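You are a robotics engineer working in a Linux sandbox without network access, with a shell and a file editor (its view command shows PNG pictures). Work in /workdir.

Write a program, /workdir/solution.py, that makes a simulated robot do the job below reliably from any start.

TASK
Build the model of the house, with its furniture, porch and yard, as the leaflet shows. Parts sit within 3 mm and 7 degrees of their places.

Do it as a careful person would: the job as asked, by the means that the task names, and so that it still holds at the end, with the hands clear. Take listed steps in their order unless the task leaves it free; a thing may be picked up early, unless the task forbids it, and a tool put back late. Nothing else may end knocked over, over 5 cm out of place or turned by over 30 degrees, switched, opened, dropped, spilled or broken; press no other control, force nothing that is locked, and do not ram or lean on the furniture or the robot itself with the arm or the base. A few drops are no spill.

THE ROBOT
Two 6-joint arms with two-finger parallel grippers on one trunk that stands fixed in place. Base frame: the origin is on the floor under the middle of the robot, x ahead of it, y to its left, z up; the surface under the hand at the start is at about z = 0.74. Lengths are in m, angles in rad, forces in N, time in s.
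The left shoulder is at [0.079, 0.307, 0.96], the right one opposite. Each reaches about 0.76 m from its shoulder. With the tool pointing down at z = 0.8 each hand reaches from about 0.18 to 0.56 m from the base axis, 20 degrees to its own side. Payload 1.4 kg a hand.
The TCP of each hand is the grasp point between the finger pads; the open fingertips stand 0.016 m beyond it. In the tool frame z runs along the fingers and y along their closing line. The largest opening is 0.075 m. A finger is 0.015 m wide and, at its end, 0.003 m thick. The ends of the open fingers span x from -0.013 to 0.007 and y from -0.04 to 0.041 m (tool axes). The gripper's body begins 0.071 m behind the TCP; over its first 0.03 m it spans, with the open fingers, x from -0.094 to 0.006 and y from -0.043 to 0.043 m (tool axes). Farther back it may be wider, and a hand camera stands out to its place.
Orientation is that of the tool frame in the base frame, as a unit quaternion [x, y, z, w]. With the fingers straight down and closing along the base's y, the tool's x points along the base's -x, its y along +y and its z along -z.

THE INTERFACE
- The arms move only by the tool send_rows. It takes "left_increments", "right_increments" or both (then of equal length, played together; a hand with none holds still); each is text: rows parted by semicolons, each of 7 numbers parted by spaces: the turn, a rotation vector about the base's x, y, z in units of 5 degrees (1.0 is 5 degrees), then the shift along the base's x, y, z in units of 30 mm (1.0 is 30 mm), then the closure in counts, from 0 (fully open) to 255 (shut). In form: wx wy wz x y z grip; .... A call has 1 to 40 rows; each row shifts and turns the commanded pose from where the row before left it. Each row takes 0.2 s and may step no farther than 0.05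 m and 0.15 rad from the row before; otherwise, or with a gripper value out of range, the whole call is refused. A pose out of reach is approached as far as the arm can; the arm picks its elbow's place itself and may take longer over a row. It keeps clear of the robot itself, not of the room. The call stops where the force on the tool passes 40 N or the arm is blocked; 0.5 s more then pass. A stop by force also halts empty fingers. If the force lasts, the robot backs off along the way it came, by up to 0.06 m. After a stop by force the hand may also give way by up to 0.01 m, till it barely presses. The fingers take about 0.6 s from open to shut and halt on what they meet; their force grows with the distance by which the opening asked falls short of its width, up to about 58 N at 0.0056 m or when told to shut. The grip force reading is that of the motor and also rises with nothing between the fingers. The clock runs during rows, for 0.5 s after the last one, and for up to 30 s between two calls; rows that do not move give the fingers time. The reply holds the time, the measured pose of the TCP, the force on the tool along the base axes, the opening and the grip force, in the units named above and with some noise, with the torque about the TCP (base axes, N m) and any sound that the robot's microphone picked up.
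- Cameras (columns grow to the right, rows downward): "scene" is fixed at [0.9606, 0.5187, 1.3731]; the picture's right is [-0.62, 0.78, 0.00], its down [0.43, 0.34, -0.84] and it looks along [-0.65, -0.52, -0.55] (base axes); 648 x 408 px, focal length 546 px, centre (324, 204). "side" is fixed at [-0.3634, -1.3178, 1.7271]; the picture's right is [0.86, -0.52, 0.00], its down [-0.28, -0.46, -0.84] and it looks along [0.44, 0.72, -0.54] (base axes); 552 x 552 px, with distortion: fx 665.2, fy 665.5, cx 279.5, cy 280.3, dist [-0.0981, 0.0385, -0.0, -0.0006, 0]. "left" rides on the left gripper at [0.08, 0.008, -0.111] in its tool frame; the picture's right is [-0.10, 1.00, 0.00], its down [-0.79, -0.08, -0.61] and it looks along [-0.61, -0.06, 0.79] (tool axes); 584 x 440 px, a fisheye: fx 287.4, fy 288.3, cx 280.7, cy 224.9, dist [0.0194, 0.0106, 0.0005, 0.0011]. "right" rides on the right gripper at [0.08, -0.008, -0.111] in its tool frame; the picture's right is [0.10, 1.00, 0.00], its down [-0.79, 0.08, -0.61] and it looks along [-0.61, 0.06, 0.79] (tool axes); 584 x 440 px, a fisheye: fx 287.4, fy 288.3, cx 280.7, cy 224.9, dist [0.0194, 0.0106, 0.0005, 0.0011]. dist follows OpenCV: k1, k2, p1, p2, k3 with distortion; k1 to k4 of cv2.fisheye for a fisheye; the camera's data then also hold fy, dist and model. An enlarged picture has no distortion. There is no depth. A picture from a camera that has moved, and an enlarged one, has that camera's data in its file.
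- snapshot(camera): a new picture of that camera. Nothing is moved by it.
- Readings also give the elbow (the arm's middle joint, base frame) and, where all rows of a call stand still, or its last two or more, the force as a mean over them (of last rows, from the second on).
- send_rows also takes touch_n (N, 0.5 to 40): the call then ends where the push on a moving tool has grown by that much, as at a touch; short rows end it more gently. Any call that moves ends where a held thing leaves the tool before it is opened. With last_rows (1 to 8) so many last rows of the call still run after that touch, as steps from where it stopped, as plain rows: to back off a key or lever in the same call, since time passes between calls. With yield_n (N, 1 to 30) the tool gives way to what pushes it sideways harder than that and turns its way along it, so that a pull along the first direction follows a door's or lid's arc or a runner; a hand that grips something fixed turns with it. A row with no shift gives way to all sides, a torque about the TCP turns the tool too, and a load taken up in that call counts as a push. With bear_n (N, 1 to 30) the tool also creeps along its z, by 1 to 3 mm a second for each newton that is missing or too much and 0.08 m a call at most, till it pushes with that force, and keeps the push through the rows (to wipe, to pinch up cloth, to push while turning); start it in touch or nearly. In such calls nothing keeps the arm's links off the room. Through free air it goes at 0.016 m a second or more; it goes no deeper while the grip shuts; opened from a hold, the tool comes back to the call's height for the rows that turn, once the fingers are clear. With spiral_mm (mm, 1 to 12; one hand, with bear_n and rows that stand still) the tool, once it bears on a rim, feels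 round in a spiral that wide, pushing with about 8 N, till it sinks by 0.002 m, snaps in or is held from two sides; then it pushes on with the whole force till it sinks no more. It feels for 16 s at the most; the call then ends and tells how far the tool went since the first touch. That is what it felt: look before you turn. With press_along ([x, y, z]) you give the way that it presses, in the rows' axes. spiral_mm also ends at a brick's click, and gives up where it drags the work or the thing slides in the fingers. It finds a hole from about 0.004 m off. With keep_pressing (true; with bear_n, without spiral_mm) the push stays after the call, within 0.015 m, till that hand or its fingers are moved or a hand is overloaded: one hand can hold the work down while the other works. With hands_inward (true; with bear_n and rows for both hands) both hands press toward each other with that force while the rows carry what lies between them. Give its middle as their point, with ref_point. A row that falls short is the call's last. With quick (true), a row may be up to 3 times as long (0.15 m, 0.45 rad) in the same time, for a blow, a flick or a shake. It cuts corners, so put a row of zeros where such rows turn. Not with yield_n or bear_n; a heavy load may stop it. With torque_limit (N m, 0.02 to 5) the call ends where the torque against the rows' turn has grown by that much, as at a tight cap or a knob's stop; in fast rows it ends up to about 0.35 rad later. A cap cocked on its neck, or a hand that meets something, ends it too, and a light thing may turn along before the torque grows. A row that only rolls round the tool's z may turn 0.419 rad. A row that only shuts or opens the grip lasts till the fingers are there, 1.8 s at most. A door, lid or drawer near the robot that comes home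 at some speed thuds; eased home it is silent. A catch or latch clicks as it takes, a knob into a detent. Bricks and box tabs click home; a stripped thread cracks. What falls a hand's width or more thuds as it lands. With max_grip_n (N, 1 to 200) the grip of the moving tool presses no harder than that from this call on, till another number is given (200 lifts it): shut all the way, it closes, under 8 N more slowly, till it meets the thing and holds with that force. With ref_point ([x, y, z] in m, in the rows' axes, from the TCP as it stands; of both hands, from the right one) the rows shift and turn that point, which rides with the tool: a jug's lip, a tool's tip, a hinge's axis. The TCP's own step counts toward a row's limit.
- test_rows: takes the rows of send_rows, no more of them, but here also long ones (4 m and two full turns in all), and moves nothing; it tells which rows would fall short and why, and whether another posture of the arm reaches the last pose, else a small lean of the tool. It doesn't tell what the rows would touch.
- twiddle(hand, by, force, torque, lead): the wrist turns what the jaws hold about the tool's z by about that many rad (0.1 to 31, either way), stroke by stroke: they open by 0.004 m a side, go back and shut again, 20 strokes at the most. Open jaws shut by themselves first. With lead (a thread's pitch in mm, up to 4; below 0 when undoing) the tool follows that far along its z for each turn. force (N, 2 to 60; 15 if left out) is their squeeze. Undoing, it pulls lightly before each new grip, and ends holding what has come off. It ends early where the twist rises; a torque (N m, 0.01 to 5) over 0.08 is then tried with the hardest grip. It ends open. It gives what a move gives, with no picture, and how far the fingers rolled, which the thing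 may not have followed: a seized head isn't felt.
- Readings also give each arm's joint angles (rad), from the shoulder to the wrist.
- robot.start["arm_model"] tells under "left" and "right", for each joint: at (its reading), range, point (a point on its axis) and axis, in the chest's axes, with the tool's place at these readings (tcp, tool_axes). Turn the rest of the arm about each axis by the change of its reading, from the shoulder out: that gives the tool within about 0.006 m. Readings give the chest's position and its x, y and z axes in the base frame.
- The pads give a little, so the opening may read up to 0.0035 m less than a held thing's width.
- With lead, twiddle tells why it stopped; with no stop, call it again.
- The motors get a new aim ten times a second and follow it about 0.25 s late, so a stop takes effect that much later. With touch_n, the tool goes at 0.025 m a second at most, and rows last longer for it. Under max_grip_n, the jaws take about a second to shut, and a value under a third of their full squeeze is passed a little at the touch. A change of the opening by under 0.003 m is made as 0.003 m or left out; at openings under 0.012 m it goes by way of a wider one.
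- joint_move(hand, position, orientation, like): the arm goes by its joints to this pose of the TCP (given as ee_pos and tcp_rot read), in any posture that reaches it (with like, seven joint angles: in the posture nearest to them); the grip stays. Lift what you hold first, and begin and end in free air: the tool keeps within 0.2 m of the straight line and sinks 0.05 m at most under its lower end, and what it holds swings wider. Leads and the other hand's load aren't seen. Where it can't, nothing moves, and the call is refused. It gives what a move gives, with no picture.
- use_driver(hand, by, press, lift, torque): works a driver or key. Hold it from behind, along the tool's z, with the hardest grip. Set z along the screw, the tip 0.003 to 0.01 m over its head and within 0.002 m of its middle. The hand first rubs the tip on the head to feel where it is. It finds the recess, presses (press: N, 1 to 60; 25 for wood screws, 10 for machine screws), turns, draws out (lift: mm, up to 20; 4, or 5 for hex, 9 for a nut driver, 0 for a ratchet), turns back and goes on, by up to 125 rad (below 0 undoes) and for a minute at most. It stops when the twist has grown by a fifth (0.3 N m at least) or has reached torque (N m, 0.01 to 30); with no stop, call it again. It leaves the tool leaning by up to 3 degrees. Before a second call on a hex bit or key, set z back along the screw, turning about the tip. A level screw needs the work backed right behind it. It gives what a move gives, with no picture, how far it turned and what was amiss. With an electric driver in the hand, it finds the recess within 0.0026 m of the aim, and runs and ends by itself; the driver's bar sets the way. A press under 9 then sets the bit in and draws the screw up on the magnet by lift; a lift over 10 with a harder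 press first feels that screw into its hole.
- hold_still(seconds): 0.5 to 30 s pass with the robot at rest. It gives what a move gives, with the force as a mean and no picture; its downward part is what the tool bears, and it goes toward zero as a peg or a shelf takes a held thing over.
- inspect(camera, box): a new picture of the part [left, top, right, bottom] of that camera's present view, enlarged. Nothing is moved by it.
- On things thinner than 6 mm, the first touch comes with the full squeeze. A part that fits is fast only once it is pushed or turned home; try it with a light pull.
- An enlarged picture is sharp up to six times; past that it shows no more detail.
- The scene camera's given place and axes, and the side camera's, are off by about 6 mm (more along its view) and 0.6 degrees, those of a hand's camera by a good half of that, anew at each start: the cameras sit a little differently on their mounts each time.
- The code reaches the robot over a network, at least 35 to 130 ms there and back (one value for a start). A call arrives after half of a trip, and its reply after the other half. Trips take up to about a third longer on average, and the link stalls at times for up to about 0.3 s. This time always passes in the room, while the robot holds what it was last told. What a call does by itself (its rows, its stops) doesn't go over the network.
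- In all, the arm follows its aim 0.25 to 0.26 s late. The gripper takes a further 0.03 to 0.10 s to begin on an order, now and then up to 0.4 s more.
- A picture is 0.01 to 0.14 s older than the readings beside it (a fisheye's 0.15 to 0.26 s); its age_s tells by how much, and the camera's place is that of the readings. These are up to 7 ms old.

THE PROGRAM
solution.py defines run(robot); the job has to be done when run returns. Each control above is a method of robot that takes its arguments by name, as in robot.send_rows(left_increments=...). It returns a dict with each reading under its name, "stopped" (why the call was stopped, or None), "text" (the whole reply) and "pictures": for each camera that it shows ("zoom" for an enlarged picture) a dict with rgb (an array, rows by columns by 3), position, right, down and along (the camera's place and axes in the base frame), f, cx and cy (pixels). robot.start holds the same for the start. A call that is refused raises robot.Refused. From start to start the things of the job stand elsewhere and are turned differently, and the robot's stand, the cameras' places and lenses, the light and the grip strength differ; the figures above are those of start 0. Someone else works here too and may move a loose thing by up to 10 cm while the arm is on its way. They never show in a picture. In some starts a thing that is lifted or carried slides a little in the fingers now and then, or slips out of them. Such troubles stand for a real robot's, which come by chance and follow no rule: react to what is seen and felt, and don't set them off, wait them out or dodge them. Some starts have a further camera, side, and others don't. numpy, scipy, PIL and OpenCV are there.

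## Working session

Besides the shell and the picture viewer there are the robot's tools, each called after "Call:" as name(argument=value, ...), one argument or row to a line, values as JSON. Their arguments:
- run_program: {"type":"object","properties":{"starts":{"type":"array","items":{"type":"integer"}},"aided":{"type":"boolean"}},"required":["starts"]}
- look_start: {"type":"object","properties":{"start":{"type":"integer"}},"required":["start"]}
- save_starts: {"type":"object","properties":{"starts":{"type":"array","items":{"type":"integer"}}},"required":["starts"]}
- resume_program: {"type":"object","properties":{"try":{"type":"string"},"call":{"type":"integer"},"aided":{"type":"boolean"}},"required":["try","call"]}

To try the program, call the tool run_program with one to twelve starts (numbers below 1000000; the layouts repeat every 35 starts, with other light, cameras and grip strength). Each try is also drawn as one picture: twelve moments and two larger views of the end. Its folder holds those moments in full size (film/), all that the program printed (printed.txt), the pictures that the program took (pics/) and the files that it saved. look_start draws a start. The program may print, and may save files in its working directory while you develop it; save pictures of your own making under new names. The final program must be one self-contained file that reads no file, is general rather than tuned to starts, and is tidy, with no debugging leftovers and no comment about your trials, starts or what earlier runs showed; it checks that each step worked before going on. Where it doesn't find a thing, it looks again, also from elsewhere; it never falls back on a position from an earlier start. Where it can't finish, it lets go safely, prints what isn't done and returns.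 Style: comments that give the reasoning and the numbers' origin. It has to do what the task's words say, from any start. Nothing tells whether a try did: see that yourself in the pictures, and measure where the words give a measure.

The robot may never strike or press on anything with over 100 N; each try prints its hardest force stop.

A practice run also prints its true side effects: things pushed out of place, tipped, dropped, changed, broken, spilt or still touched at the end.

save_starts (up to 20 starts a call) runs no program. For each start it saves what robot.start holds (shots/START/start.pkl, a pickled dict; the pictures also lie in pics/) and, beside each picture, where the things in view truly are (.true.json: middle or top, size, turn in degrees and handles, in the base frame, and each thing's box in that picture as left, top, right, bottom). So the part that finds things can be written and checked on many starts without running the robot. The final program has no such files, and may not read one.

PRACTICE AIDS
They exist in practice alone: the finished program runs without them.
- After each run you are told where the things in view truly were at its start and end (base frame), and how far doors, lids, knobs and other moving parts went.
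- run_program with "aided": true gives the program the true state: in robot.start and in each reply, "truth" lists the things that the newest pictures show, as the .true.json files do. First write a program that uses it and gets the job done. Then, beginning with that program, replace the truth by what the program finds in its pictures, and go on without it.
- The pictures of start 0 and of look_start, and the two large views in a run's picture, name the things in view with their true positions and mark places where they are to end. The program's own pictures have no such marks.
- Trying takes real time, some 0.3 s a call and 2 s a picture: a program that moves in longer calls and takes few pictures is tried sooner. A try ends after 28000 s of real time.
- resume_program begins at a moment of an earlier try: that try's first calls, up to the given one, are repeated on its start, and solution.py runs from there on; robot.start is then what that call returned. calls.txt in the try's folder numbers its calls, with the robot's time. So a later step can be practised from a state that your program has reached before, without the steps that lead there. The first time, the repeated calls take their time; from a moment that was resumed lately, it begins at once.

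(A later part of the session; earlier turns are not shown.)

```bash
cd /workdir/dev && cat d_fit.py
```

```text
# ----------------------------------------------------------------------------------------------
# Measuring: the edges of known shapes are fitted to the pictures. Cameras and things are
# adjusted together, so what counts (a part against its hole) doesn't rest on the arm's readings.
# ----------------------------------------------------------------------------------------------

# A body's support, the share of its edges that are found, is about 0.7 where it is and 0.25 where it isn't.
PLAIN, SHOWN, UNTOLD, GONE = 0.62, 0.47, 0.42, 0.31


def direction(steps):
    """Which of eight directions these steps in a picture have."""
    return np.round(np.arctan2(steps[..., 1], steps[..., 0]) * 8 / np.pi).astype(int) % 8


class View:
    """A picture, the Body that stands for its camera (x right, y down, z along), and what blocks it."""

    def __init__(self, picture, camera, blockers=()):
        self.camera, self.blockers = camera, list(blockers)
        self.rgb = np.asarray(picture['rgb'])
        self.size = np.array(self.rgb.shape[1::-1])
        self.f = np.array([picture['f'], picture.get('fy', picture['f'])], float)
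        self.centre = np.array([picture['cx'], picture['cy']], float) - 0.5
        self.lens, self.dist = picture.get('model'), picture.get('dist')
        self.claim([], [])

    def image(self):
        return cv2.GaussianBlur(self.rgb.astype(np.float32), (0, 0), 0.8)

    @property
    def eye(self):
        return self.camera.T[:3, 3]

    def pixels(self, rays):
        """Directions in the camera's axes to pixels."""
        x, y, z = np.moveaxis(rays, -1, 0)
        if self.lens == 'fisheye':
            r = np.sqrt(x * x + y * y) + 1e-12
            a = np.arctan2(r, z)
            gain = a / r * np.polyval([*self.dist[::-1], 1], a * a)
            x, y = x * gain, y * gain
        else:
            x, y = x / np.maximum(z, 1e-6), y / np.maximum(z, 1e-6)
            if self.lens:
                k1, k2, p1, p2, k3 = self.dist
                r2 = np.minimum(x * x + y * y, 1.0)
                gain = 1 + r2 * (k1 + r2 * (k2 + r2 * k3))
                x, y = x * gain + 2 * p1 * x * y + p2 * (r2 + 2 * x * x), y * gain + p1 * (r2 + 2 * y * y) + 2 * p2 * x * y
        return np.stack([x * self.f[0] + self.centre[0], y * self.f[1] + self.centre[1]], -1)

    def project(self, points):
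        return self.pixels(apply(inv(self.camera.T), points))

    def rays(self, pixels):
        """Pixels to unit directions in the base frame."""
        xy = (pixels - self.centre) / self.f
        if self.lens == 'fisheye':
            a = r = length(xy)[..., None] + 1e-12
            for _ in range(5):
                a = r / np.polyval([*self.dist[::-1], 1], a * a)
            local = np.concatenate([xy / r * np.sin(a), np.cos(a)], -1)
        else:
            local = np.concatenate([xy, np.ones_like(xy[..., :1])], -1)
            for _ in range(4 if self.lens else 0):
                local[..., :2] += (pixels - self.pixels(local)) / self.f
        return unit(local) @ self.camera.T[:3, :3].T

    def inside(self, pixels, margin=2):
        u, v = np.moveaxis(pixels, -1, 0)
        ok = (u >= margin) & (v >= margin) & (u <= self.size[0] - 1 - margin) & (v <= self.size[1] - 1 - margin)
        if self.lens == 'fisheye':  # its corners are black beyond about 315 px
            ok &= (u - self.centre[0]) ** 2 + (v - self.centre[1]) ** 2 < 305 ** 2
        return ok

    def frame(self, points, border):
        """The square to enlarge so as to show these points, or None if the whole picture does as well."""
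        pixels = self.project(points)
        low, high = pixels.min(0), pixels.max(0)
        side = max((high - low).max() + 2 * border * self.f[0] / length(points - self.eye).mean(), self.size[0] / 6)
        corner = np.clip((low + high - side) / 2, 0, self.size - side)
        return [int(v) for v in (*corner, *(corner + side))] if side < 0.7 * self.size[1] else None

    def sample(self, pixels):
        flat = pixels.reshape(len(pixels), -1, 2).astype(np.float32)
        colours = cv2.remap(self.image, flat, None, cv2.INTER_LINEAR, borderMode=cv2.BORDER_REPLICATE)
        return colours.reshape(*pixels.shape[:-1], 3)

    def depth(self, rays, others):
        """How far these rays get before they meet the other bodies or the robot."""
        return cast([*others, *self.blockers], self.eye, rays)

    def shows(self, points, others):
        ok = self.inside(self.project(points))
        sight = points[ok] - self.eye
        ok[ok] = self.depth(unit(sight), others) > length(sight) - 0.3 * MM
        return ok

    def edges_of(self, body, others, spacing=6):
        """The edge points of a body that this view should show, every so many pixels, and the steps between them."""
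        eye = apply(inv(body.T), self.eye)
        pixel = max(length(eye - body.shape.middle), 0.08) / self.f[0]
        spacing = max(spacing * pixel, 0.5 * MM, body.shape.radius / 60)
        points, along = body.shape.seen_edges(eye, spacing)
        ok = self.shows(apply(body.T, points), [other for other in others if other is not body])
        return points[ok], along[ok] * spacing

    def claim(self, bodies, others, anew=True):
        """Mark the edges of these bodies with their directions: they are no sign of any other body."""
        if anew:
            self.claimers, self.claims = [], np.zeros(self.size[::-1], np.uint8)
        for body in bodies:
            self.claimers.append(body)
            points, steps = self.edges_of(body, others)
            ends = self.project(apply(body.T, np.stack([points - 0.7 * steps, points + 0.7 * steps], 1)))
            width = int(max(4, 1.1 * MM * self.f[0] / length(body.middle - self.eye)))
            directions = direction(ends[:, 1] - ends[:, 0])
            for k in np.unique(directions):
                cv2.polylines(self.claims, list(np.int32(16 * ends[directions == k])), False, int(k) + 1, width, shift=4)

    def claimed(self, pixels, directions):
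        u, v = np.moveaxis((pixels + 0.5).clip(0, self.size - 1).astype(int), -1, 0)
        marks = self.claims[v, u]
        return (marks > 0) & ((marks - directions) % 8 <= 2)


class Matches:
    """For each visible edge point of a body, the strongest steps of colour within reach across it."""

    def __init__(self, view, body, others, reach, spacing=6):
        self.view, self.body = view, body
        self.points, along = view.edges_of(body, others, spacing)
        self.count = len(self.points)
        if not self.count:
            return
        T = inv(view.camera.T) @ body.T
        sight = apply(T, self.points)
        ray = unit(sight)
        self.across = unit(np.cross(ray, along @ T[:3, :3].T))
        # Pixels per radian across the edge, so that all below is in pixels for any lens.
        place = view.pixels(ray)
        tangent = unit(view.pixels(ray + 1e-4 * np.cross(self.across, ray)) - place)
        normal = np.c_[-tangent[:, 1], tangent[:, 0]]
        self.scale = ((view.pixels(ray + 1e-4 * self.across) - place) * normal).sum(1) / 1e-4
        self.density = np.abs(self.scale) / length(sight)  # pixels per metre
        span, side = (int(np.clip(np.ceil(size * np.median(self.density)), *limits)) for size, limits in ((reach, (3, 60)), (MM, (2, 9))))
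        grid = (place[:, None, None] + np.arange(-span - side, span + side + 1)[:, None, None] * normal[:, None, None]
                + np.array([-2, 0, 2])[:, None] * tangent[:, None, None])
        profile = view.sample(grid).mean(2)

        def steps(over, shift=0):
            before, here, after = (profile[:, side + shift + k:][:, :2 * span + 1] for k in (-over, 0, over))
            # Steps in dark places count for more, as they do for the eye.
            return length(after - before) / np.sqrt((here.mean(2) + 40) / 160)

        left, mid, right = (steps(1, shift) / 2 for shift in (-1, 0, 1))
        # The mortar lines make steps too, but a millimetre off them both sides are alike.
        peak = np.where((mid > left) & (mid >= right), np.minimum(mid, steps(side) / 4), 0)
        if body not in view.claimers:
            claimed = view.claimed(grid[:, side:-side, 1], direction(tangent)[:, None])
            peak[claimed] = 0
            self.count -= claimed[:, span].sum()
        best = np.argsort(-peak, axis=1)[:, :4 + span // 12]
        left, mid, right, peak = (np.take_along_axis(v, best, 1) for v in (left, mid, right, peak))
        self.offsets = best - span + 0.5 * (left - right) / np.minimum(left - 2 * mid + right, -1e-6)
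        self.strength = peak ** 2 / (peak ** 2 + 8.0 ** 2) * (peak / (peak.max(1, keepdims=True) + 1e-6)) ** 0.7

    def terms(self, blur):
        """Each point's distance from its likely step, in blurs; its weight; its place; the distance's gradient."""
        camera = self.view.camera.T
        world = apply(self.body.T, self.points)
        sight = world - camera[:3, 3]
        blur = np.maximum(blur * self.density, 1.0)
        normal = self.across @ camera[:3, :3].T * (self.scale / length(sight) / blur)[..., None]
        gap = (sight * normal).sum(-1)[..., None] - self.offsets / blur[:, None]
        share = self.strength * np.exp(-0.5 * gap ** 2)
        total = share.sum(-1)
        return (share * gap).sum(-1) / (total + 1e-9), total / (total + 0.2), world, normal

    def support(self):
        """How many of the edge points have a clear step right on them."""
        return min(self.terms(0.4 * MM)[1].sum(), self.count) if self.count else 0.0


def adjust(matches, priors, blurs):
    """Gauss-Newton over the bodies in priors, {body: (pose, covariance)} in their parents' frames.

    Returns their new covariances.
    """
    slot = {body: slice(6 * i, 6 * i + 6) for i, body in enumerate(priors)}
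    for blur in blurs:
        H, g = np.zeros((6 * len(slot),) * 2), np.zeros(6 * len(slot))
        for body, (T, covariance) in priors.items():
            H[slot[body], slot[body]] = np.linalg.inv(covariance)
            g[slot[body]] = np.linalg.solve(covariance, difference(body.local, T))
        frames = {body: (body.T[:3, 3], body.parent.T[:3, :3] if body.parent else np.eye(3)) for body in slot}
        for m in matches:
            residual, weight, world, normal = m.terms(blur)
            # A point is good to half a blur. Neighbours share their errors, so no more than 60 count.
            w = 2 * np.sqrt(weight * min(1, 60 / m.count))
            J = np.zeros((len(world), len(g)))
            for sign, moved in ((1, m.body), (-1, m.view.camera)):
                for body in frames.keys() & moved.lineage():
                    origin, axes = frames[body]
                    J[:, slot[body]] += np.c_[np.cross(world - origin, normal) @ axes, normal @ axes] * (sign * w[:, None])
            H += J.T @ J
            g += J.T @ (residual * w)
        step = -np.linalg.solve(H, g)
        for body in slot:
            body.local = nudged(body.local, step[slot[body]])
    covariance = np.linalg.inv(H)
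    return {body: covariance[slot[body], slot[body]] for body in slot}


def fit(pairs, others, priors, reach):
    """Fit each (view, body), searching ever nearer. Returns the last matches and the covariances."""
    for reach in np.geomspace(reach, 1.2 * MM, max(2, int(np.log2(reach / (0.6 * MM)) + 0.7))):
        matches = [m for m in (Matches(view, body, others, reach) for view, body in pairs) if m.count > 3]
        pairs = [(m.view, m.body) for m in matches]
        covariances = adjust(matches, priors, np.geomspace(reach / 2, reach / 5, 4))
    return matches, covariances


def support(matches, body=None):
    """The share of the edge points (of this body) that were found. A mere handful leaves it untold."""
    own = [m for m in matches if body in (None, m.body)]
    return (sum(m.support() for m in own) + 20 * UNTOLD) / (sum(m.count for m in own) + 20)


def distinct(shape, poses, apart, count):
    """The first so many poses that differ from all before them by more than apart."""
    corners = apply(poses, np.array([shape.low, shape.high, (shape.low[0], shape.high[1], shape.low[2])]))
    kept, free = [], np.ones(len(poses), bool)
    while free.any() and len(kept) < count:
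        kept.append(free.argmax())
        free &= length(corners - corners[kept[-1]]).max(1) > apart
    return poses[kept]


def best_fit(pairs, others, body, covariance):
    """Fit a body that may be off by this much, or, if it doesn't show plainly there, by more. Its support.

    Parallel edges leave false fits beside the true one, so the fits start from the likeliest of many poses.
    """
    shape, T, results = pairs[0][1].shape, body.local, []
    for doubt in (covariance, 6 * covariance):
        body.local, poses = T, scattered(T, doubt, 1000)
        reach = max(5 * MM, np.percentile(length(apply(poses, shape.corners) - apply(T, shape.corners)).max(1), 80))
        matches = [m for m in (Matches(view, seen, others, reach, 14) for view, seen in pairs) if m.count > 3]
        for blur, count in ((reach / 6, 50), (reach / 10, 5)):
            body.local = poses
            votes = sum((m.terms(blur)[1].sum(-1) for m in matches), np.zeros(len(poses)))
            best = distinct(shape, poses[np.argsort(-votes)], 2 * MM, count)
            poses = np.concatenate([scattered(start, doubt / 12, 14) for start in best])
        for body.local in (T, *best):
            shown = support(fit(pairs, others, {body: (T, doubt)}, 2.5 * MM)[0])
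            # Of two fits that show about equally well, the nearer one is the likelier.
            off = difference(body.local, T)
            results.append((shown - 0.02 * np.sqrt(off @ np.linalg.solve(covariance, off)), shown, body.local))
        _, shown, body.local = max(results, key=lambda result: result[0])
        if shown > PLAIN:
            break
    return shown
```

```bash
cd /workdir/dev && cat g_eyes.py
```

```text
# ----------------------------------------------------------------------------------------------
# The scene: what is known of the room, and the looking that keeps it up to date. Its frame is
# the robot's, except that it is tied to the lawn base, to which the arms are calibrated.
# ----------------------------------------------------------------------------------------------

TOP = Body(Shape([box(3000, 3000, (700, TABLE_TOP / MM))]), np.eye(4))
MAT_TOP, LAWN_TOP = TABLE_TOP + MAT * MM, TABLE_TOP + (MAT + LAWN) * MM
# Until the kit has been looked over, the hands keep above all of it and short of the leaflet.
UNSEEN_KIT = Body(Shape([box(3000, 3000, (700, 865))]), np.eye(4))
UNSEEN_LEAFLET = Body(Shape([box((530, 900), 3000, (700, 1100))]), np.eye(4))
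WORKSPACE = np.array([(0.16, -0.62), (0.7, 0.56)])  # the part of the table that the hands can reach
# How far things may be off when a picture is fitted: what lies flat, what is seated, what is loose.
FLAT, SEATED, LOOSE = spread((0.02, 0.02, 0.1), (0.3, 0.3, 0.05)), spread(0.3, 0.3), spread(1.5, 1.5)


def level(T, z):
    return at(T[0, 3] / MM, T[1, 3] / MM, z / MM, np.arctan2(T[1, 0], T[0, 0]) / DEG)


class Scene:
    def __init__(self, robot):
        self.robot, self.lenses = robot, robot.start['pictures']
        self.arms = left, right = Arm(robot, 'left'), Arm(robot, 'right')
        left.other, right.other = right, left
        self.forget()

    def forget(self):
        """All parts exist from the start, though it isn't known where."""
        for arm in self.arms:
            arm.forget()
        self.tray, self.base = Part(TRAY), Part(BASE)
        self.parts, self.seats = [self.base] + [Part(kind) for kind, _, _ in STEPS], []
        for kind, under, T in STEPS:
            self.seats.append(Seat(kind, T, next(part for part in self.parts if part.kind is under), GATES.get(kind),
                                   next((seat for seat in self.seats if seat.kind is under), None)))
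        self.doubts, self.leaflet, self.unseen = {}, UNSEEN_LEAFLET, [UNSEEN_KIT]

    @property
    def things(self):
        """All whose place is known. What sits on a lost part has gone with it."""
        return [thing for thing in (TOP, self.tray, *self.parts) if not any(body.lost for body in thing.lineage())]

    @property
    def missing(self):
        return sorted((part for part in self.parts if part.lost), key=lambda part: -part.shape.radius)

    @property
    def doubtful(self):
        """The things that didn't show where they should, or may have been pushed."""
        return [thing for thing in self.things if thing in self.doubts]

    def riders(self, part):
        """The part and all that sits on it."""
        return [rider for rider in self.parts if part in rider.lineage() and (rider is part or not rider.lost)]

    def whole(self, part):
        """The part and all that sits on it as one kind, to be searched for."""
        pieces = [(inv(part.T) @ rider.T, rider.shape) for rider in self.riders(part) if rider is not part]
        if not pieces:
            return part.kind
        solids = [Solid(apply(T, solid.corners) / MM, solid.colour) for T, shape in pieces for solid in shape.solids]
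        lines = [np.r_[apply(T, line[:2]), line[2:] @ T[:3, :3].T]
                 for T, shape in [(np.eye(4), part.shape), *pieces] for line in shape.edges[shape.painted]]
        return Kind(part.kind.name, Shape(part.shape.solids + solids, lines, part.shape.patches), 1, [])

    def sitter(self, seat):
        return next((part for part in self.things if part.parent is seat.parent and part.kind is seat.kind and seat.holds(part)), None)

    def place(self, part, T):
        """Take note of where a part stands: in a seat, or loose."""
        if part is self.base and not self.tray.lost:
            T = self.tray.T @ level(inv(self.tray.T) @ T, LAWN * MM)
        part.attach(None, T)
        part.attach(next((seat.parent for seat in self.seats if seat.kind is part.kind and seat.parent in self.things and seat.holds(part)), None))
        part.lost = False
        for rider in self.riders(part):
            self.doubts.pop(rider, None)

    def obstacles(self, *but):
        bodies = [thing for thing in self.things if thing not in but] + [self.leaflet, *self.unseen]
        if self.base.placed and (self.base.lost or self.base in self.doubts):
            # The house may stand anywhere within 10 cm of where it stood.
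            top = max(rider.corners[:, 2].max() for rider in self.riders(self.base))
            bodies.append(Body(Shape([box(460, 400, (700, top / MM))]), level(self.base.T, 0)))
        return bodies

    def own_bodies(self):
        """The robot as it stands at this moment."""
        return TRUNK + [Body(body.shape, body.local, body.parent) for arm in self.arms for body in (*arm.links, arm.hand)]

    def go(self, arm, goal):
        """Go to these joint angles through free air."""
        for q in route(arm, goal, self.obstacles(arm.load) + arm.other.bodies()):
            arm.trail.append(arm.q)
            arm.follow([q])

    def park(self, arm):
        if not arm.parked:
            self.go(arm, PARKED)

    def travel(self, arm, goal):
        """As go, but the other arm makes way if it has to."""
        ahead = np.linspace(arm.q, goal, 12)[1:]
        if not arm.other.load and arm.clearance(ahead, WIDEST, arm.other.bodies(), arm.cargo).min() < MARGIN:
            self.park(arm.other)
        self.go(arm, goal)

    def face(self, arms, target, eyes, subject=None, others=(), bearing=CLEAR_VIEW):
        """Turn the camera of one of these arms to target, from another side than these eyes. That arm, or None.

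        subject is a body that should show well. others are in the way besides the things.
        """
        choices = []
        for arm in arms:
            obstacles = self.obstacles(arm.load) + list(others) + (arm.other.bodies() if arm.other.load else [])
            q = viewpoints(arm, target, (0.24, 0.3, 0.37), obstacles, bearing)
            if len(q):
                cameras = arm.cameras(q)
                sight = unit(target - cameras[:, :3, 3])
                novelty = np.min([np.full(len(q), 1.2)] + [angle(sight, unit(target - eye[:3, 3])) + 0.3 * angle(cameras[:, :3, 0], eye[:3, 0])
                                                           for eye in eyes], 0)
                # From 35 degrees off the vertical, tops and sides show about equally well.
                worth = (novelty - (angle(sight, -Z) - 35 * DEG) ** 2 - 0.1 * length((q - arm.q) * LEVERS)
                         - length(target - cameras[:, :3, 3]) - 2 * bool(arm.load))
                # The robot's platform must not stand between, nor close beside the line of sight.
                lines = target - sight[:, None] * np.linspace(0.03, 0.24, 8)[:, None]
                worth -= 3 * (gaps(lines, 0, TRUNK).min(1) < 0.015)
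                best = np.argsort(-worth)
                best = best[np.unique(np.round(cameras[best, :3, 3] / 0.03), axis=0, return_index=True)[1]]
                choices += [(worth[i], arm, q[i], cameras[i, :3, 3]) for i in best]
        choices = sorted(choices, key=lambda choice: -choice[0])[:60]
        if subject:
            # What the last view tells least is how far along it, across the table, a thing is.
            blind = unit((target - eyes[-1][:3, 3]) * (1, 1, 0.2)) if eyes else Z
            screens = [thing for thing in self.things if getattr(thing, 'kind', None) is not subject.kind or not subject.near(thing)]
            screens += TRUNK + [body for body in others if not isinstance(body, Keepout)]
            choices.sort(key=lambda choice: -0.5 * choice[0] - np.log(1 + telling(choice[3], subject, screens, blind)))
        for _, arm, q, _ in choices[:3]:
            try:
                self.travel(arm, q)
                return arm
            except NoWay:
                continue
        return None

    def pictures(self, arms, points=None, border=0.03):
        """New views from these hands, enlarged to the points and a border round them if that shows more."""
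        replies = []
        for arm in arms:
            arm.update()
            frame = None if points is None else View(self.lenses[arm.name], arm.camera).frame(points, border)
            replies.append(self.robot.inspect(camera=arm.name, box=frame) if frame else self.robot.snapshot(camera=arm.name))
        return [View(*reply['pictures'].values(), arm.camera, self.own_bodies()) for arm, reply in zip(arms, replies)]

    def refit(self, views, part, doubt):
        """Fit a part that may be this far off to views whose cameras are known. Its support."""
        things = self.things
        for view in views:
            view.claim([thing for thing in things[1:] if thing is not part], things)
        return best_fit([(view, part) for view in views], things, part, doubt) if views else UNTOLD

    def measure(self, views, subject=None, doubt=None, keep=(), reach=3 * MM):
        """Fit the hands' cameras, a subject and all else that shows to new views. Says whether the subject showed.

        The arms learn from it. Bystanders may give a little, but only those in keep stay so; if they
        don't show where they should, they are noted as doubtful.
        """
        arms, things = [arm for arm in self.arms if any(view.camera is arm.camera for view in views)], self.things
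        bystanders = [thing for thing in things[1:] if thing is not subject and self.doubts.keys().isdisjoint(thing.lineage())]
        priors = {thing: (thing.local, FLAT if thing in (self.tray, self.base) else SEATED if thing.seated else LOOSE) for thing in bystanders}
        priors |= {arm.camera: arm.calibration.predict()[:2] for arm in arms}
        pairs = list(itertools.product(views, bystanders))
        for view in views:
            view.claim([], [])
        # First the cameras, so that it is known which edges are the bystanders'.
        matches, covariances = fit(pairs, things, priors, reach)
        if subject:
            priors[subject] = subject.local, doubt
            self.refit(views, subject, doubt)
            matches, covariances = fit([(m.view, m.body) for m in matches] + [(view, subject) for view in views], things, priors, 1.5 * MM)
        shown = not subject or support(matches, subject) > SHOWN
        self.doubts |= {thing: support(matches, thing) for thing in bystanders if thing is not self.tray and support(matches, thing) < thing.alarm}
        sound = shown and not (self.base in bystanders and self.base in self.doubts)
        for body, (local, _) in priors.items():
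            if not (shown if body is subject else sound) or (body in bystanders and body not in (self.tray, self.base, *keep)):
                body.local = local
        for arm in arms if sound else ():
            arm.calibration.learn(arm.camera.local, covariances[arm.camera])
        return shown

    def look_over(self, places, views, part=None):
        """Add a view of each of these places to views; enlarged, if it is for the sake of a part."""
        for place in places:
            arm = self.face(self.arms, place, [view.camera.T for view in views[-3:]], part)
            if arm:
                views += self.pictures([arm], part.corners if part else None, 0.06)
                self.measure(views[-1:], reach=6 * MM)
        return views

    # ---- The first look round ----

    def search_base(self, view, seeds=None):
        """The base's score and pose as one view has it, with the camera up to some degrees off."""
        search = Search([view], [TOP])
        if seeds is None:
            seeds = search.seeds(BASE, BASE.rests[:1], grid(BASE.shape, (0.2, -0.3), (0.6, 0.2)) + Z * MAT * MM)
        return search.best(BASE.shape, seeds, six((2, 2, 3), 8), 8 * MM)

    def set_base(self, rough, overview):
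        """The fixed camera knows its place better than a raw hand does: if it agrees, it sets the frame."""
        score, T = self.search_base(overview)
        agrees = score > FOUND and np.all(np.abs(difference(T, rough)) < six(12, 70))
        self.place(self.base, level(T if agrees else rough, LAWN_TOP))

    def sees_base(self, views, reach):
        """Measure while the base is all that is known, and so fixes the frame. Says whether it showed."""
        T, self.base.alarm = self.base.T, SHOWN
        self.measure(views, reach=reach)
        self.base.local, self.base.alarm = T, GONE
        return self.doubts.pop(self.base, None) is None

    def calibrate(self, arm, overview):
        """Views of the base from all round, until five have taught the arm where it truly is."""
        eyes, good = [], []
        while len(good) < 5:
            known = not self.base.lost
            if len(eyes) > 11 or not self.face([arm], self.base.middle if known else np.array([0.37, -0.06, LAWN_TOP]), eyes):
                raise Trouble(f'the {arm.name} hand cannot see the lawn base')
            view, = self.pictures([arm])
            camera, doubt, _ = arm.calibration.predict()
            eyes.append(camera)
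            score, T = self.search_base(view, camera @ inv(scattered(camera, 2 * doubt, 2500)) @ self.base.T if good else None)
            if score > FOUND:
                if not known:
                    self.set_base(T, overview)
                view.camera.local = self.base.T @ inv(T) @ camera
                if self.sees_base([view], 2.5 * MM):
                    good.append(view)
        return good

    def measure_fingers(self, arm):
        """The camera's mount is off by up to a centimetre; its own fingers, narrow and wide, tell how."""
        given, eyes, results = arm.hand.local, [], []
        doubt = spread(0.4, (3, 3, 6))
        # The dark fingers show best against the lawn.
        while len(eyes) < 4 and self.face([arm], self.base.middle, eyes, bearing=BEHIND_FINGERS):
            eyes.append(arm.camera.T)
            camera, hand, pairs = Body(None, np.eye(4)), Body(None, given), []
            for opening in (0.014, WIDEST):
                arm.open(opening)
                fingers = Shape(finger_solids(arm.opening / MM, 7))
                view, = self.pictures([arm], apply(arm.hand.T, fingers.corners[fingers.corners[:, 2] > -0.03]), 0.015)
                view.camera, view.blockers = camera, [Body(RAIL, np.eye(4), hand)]
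                pairs.append((view, Body(fingers, np.eye(4), hand)))
            results.append((best_fit(pairs, [], hand, doubt), hand.local))
            if results[-1][0] > 0.9 * PLAIN:
                break
        arm.hand.local = max(results + [(1.1 * GONE, given)], key=lambda result: result[0])[1]

    def find_tray(self, views):
        """The mat lies lengthwise before the robot, under the base."""
        search = Search(views, self.things)
        seeds = pose(p=self.base.T[:3, 3] - Z * LAWN * MM) @ lattice(np.arange(-90, 91, 9), np.arange(-120, 121, 9), np.arange(-15, 16, 1.5))
        scatter = six((0.01, 0.01, 0.8), (5, 5, 0.1))
        _, T = search.best(LOADED_TRAY, seeds, scatter, 6 * MM)
        # Its many parallel edges leave false fits a few millimetres beside the true one.
        beside = T @ at((0, 5, -5, 0, 0), (0, 0, 0, 5, -5))
        score, T = search.polish(LOADED_TRAY, beside, np.diag(scatter ** 2), 3 * MM)
        if score < FOUND / 2:
            raise Trouble('the mat is not to be seen')
        self.tray.local, self.tray.shape, self.tray.lost = T, LOADED_TRAY, False
        self.leaflet = Body(leaflet_shape(110), at(205, 0, -MAT), self.tray)

    def find_leaflet(self, views):
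        """If it can't be made out, the hands go on keeping off all the room where it might stand."""
        seeds = self.leaflet.T @ lattice(np.arange(-15, 50, 10), np.arange(-150, 151, 10), np.arange(-10, 11, 2)) @ SHEET_LEAN
        score, T = Search(views, self.things).best(SHEET, seeds, six((0.01, 0.5, 1), (6, 6, 1)), 7 * MM)
        if score > FOUND:
            self.leaflet = Body(leaflet_shape(10), level(T, TABLE_TOP))

    def tour(self, views):
        """Views of both ends of the mat and of the table beyond them."""
        for side in (-1, 1):
            places = np.array([(-60, 250, 30), (110, 250, 30), (-60, 400, 0), (90, 400, 0), (200, 400, 0)]) * (1, side, 1) * MM
            self.look_over(apply(self.tray.T, places), views)
        return views

    def check_holders(self, views):
        """Tell which of the missing parts stand in the holders."""
        missing, search = self.missing, Search(views, self.things)
        worth = np.zeros((len(SLOTS), len(missing)))
        for row, (kinds, local) in zip(worth, SLOTS):
            for kind in kinds:
                part = Part(kind, local, self.tray)
                # The score knows the colours; the support has every window's edge.
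                row[[kind is other.kind for other in missing]] = (search.score(kind.shape, part.T[None], 1.2 * MM)[0] + support(
                    [Matches(view, part, self.things, 1.5 * MM) for view in views], part))
        for i, j in zip(*linear_sum_assignment(-worth)):
            if worth[i, j] > SHOWN + FOUND / 2:
                self.place(missing[j], self.tray.T @ SLOTS[i][1])

    def survey(self):
        picture = self.robot.snapshot(camera='scene')['pictures']['scene']
        overview, views = View(picture, Body(None, camera_pose(picture)), self.own_bodies()), []
        for arm in self.arms:
            self.park(arm.other)
            views += self.calibrate(arm, overview)
            self.measure_fingers(arm)
        # Both arms have learnt from the same base only if the first still finds it in its place.
        if not (self.face(self.arms[:1], self.base.middle, []) and self.sees_base(self.pictures(self.arms[:1]), 5 * MM)):
            raise Trouble('the lawn base was moved')
        self.find_tray(views)
        self.tour(views)
        # The first views were taken with the arms still poorly known; fit all of them once more, together.
        priors = {view.camera: (view.camera.local, spread(0.3, 2.5)) for view in views} | {self.tray: (self.tray.local, 25 * FLAT)}
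        fit(list(itertools.product(views, (self.base, self.tray))), self.things, priors, 3 * MM)
        self.find_leaflet(views)
        self.check_holders(views)
        self.tray.shape = TRAY.shape
        self.find_missing(views, self.missing, WORKSPACE, MAT_TOP + 4 * MM)
        self.unseen = []

    # ---- Finding parts ----

    def confirm(self, part):
        """Two close looks at where a part is thought to be, to measure it afresh. Says whether it is there."""
        views, before = self.look_over([part.middle] * 2, [], part), part.T
        others = [thing for thing in self.things if part not in thing.lineage()]
        score, T = Search(views, others).near(self.whole(part), before) if views else (0, before)
        there = score > LIKELY
        if part.seated and not part.lost:
            # In the house a part may be hidden or in deep shade. So it stays unless its edges are missing, or show better elsewhere.
            stays, local = self.refit(views, part, 4 * SEATED), part.local
            part.attach(part.parent, T)
            if not there or self.refit(views, part, SEATED) < stays + 0.08:
                part.local, there = local, stays > GONE + 0.04
            T = part.T
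        part.lost = not there
        if there:
            if part in self.doubts and length(apply(T, part.shape.corners) - apply(before, part.shape.corners)).max() < 2 * MM:
                part.alarm = min(part.alarm, self.doubts[part] - 0.03)  # a false alarm: this part just shows poorly
            self.place(part, T)
            part.searches = 0
        return there

    def find_missing(self, views, parts, area, highest=np.inf):
        """Search these views for some missing parts, between two corners of the table and no higher than this.

        Upright comes before lying, and the likeliest places first. Each find is to get a closer look.
        """
        search = Search(views, self.things)
        for rests, some in itertools.product((slice(1), slice(1, None)), (slice(700), slice(700, 3500))):
            guesses = {}
            for part in [part for part in parts if part.lost and (rests.stop or part is not self.base)]:
                kind = self.whole(part)
                places = grid(kind.shape, *area)
                places = places[(search.ground(places) < highest) & (gaps(places + Z * 0.02, 0, [self.leaflet]) > 0)]
                places = search.likely(kind.shape, places)[some]
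                score, T = search.find(kind, kind.rests[rests], places) if len(places) else (0, None)
                if score < FOUND or np.any((T[:2, 3] < WORKSPACE[0]) | (T[:2, 3] > WORKSPACE[1])):
                    continue
                if score > SURE and not part.placed:
                    self.place(part, T)
                    self.doubts[part] = 1
                    search.add(part)
                else:
                    guesses[score] = part, T
            for _, (part, T) in sorted(guesses.items(), reverse=True):
                was = part.parent, part.local
                part.attach(None, T)
                if search.sound(part.shape, T[None])[0] > 0.5 and self.confirm(part):
                    for rider in self.riders(part):
                        search.add(rider)
                else:
                    part.parent, part.local = was

    def seek(self):
        """Look for the missing parts round where they were last, then all over the table."""
        self.unseen = [UNSEEN_KIT]
        try:
            for arm in self.arms:
                self.park(arm)
            for part in self.missing:
                part.searches += 1
                if part.placed and part.lost:
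                    middle = np.r_[part.middle[:2], MAT_TOP].clip((*WORKSPACE[0], 0), (*WORKSPACE[1], 1))
                    # Things are moved by up to 10 cm, and bounce about as far.
                    views = self.look_over(middle + np.array([(1, 1, 0), (-1, -1, 0), (1, -1, 0), (-1, 1, 0)]) * 0.04, [])
                    self.find_missing(views, [part], middle[:2] + np.array([[-0.14], [0.14]]))
            if self.missing:
                views = self.tour(self.look_over(apply(self.tray.T, np.array([(0, -100, 0), (0, 100, 0)] * 2) * MM), []))
                self.find_missing(views, self.missing, WORKSPACE)
        finally:
            self.unseen = []
        for part in self.missing:
            if part.seated:  # it is nowhere else, so it is still in its seat and only shows poorly
                self.place(part, part.T)
                part.alarm = 0

    def inspect(self):
        """Look the house over from all round, and measure all that shows of it afresh."""
        house = self.riders(self.base)[1:]
        views = self.look_over([np.mean([part.middle for part in house], 0)] * 5, [])
        for part in house if self.base not in self.doubts else ():
            local, shown = part.local, self.refit(views, part, spread(1.5, 1))
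            if shown > SHOWN + 0.05:
                self.place(part, part.T)
            else:
                part.local = local
            if shown < part.alarm + 0.04 or not part.seated:
                self.doubts[part] = 1
```

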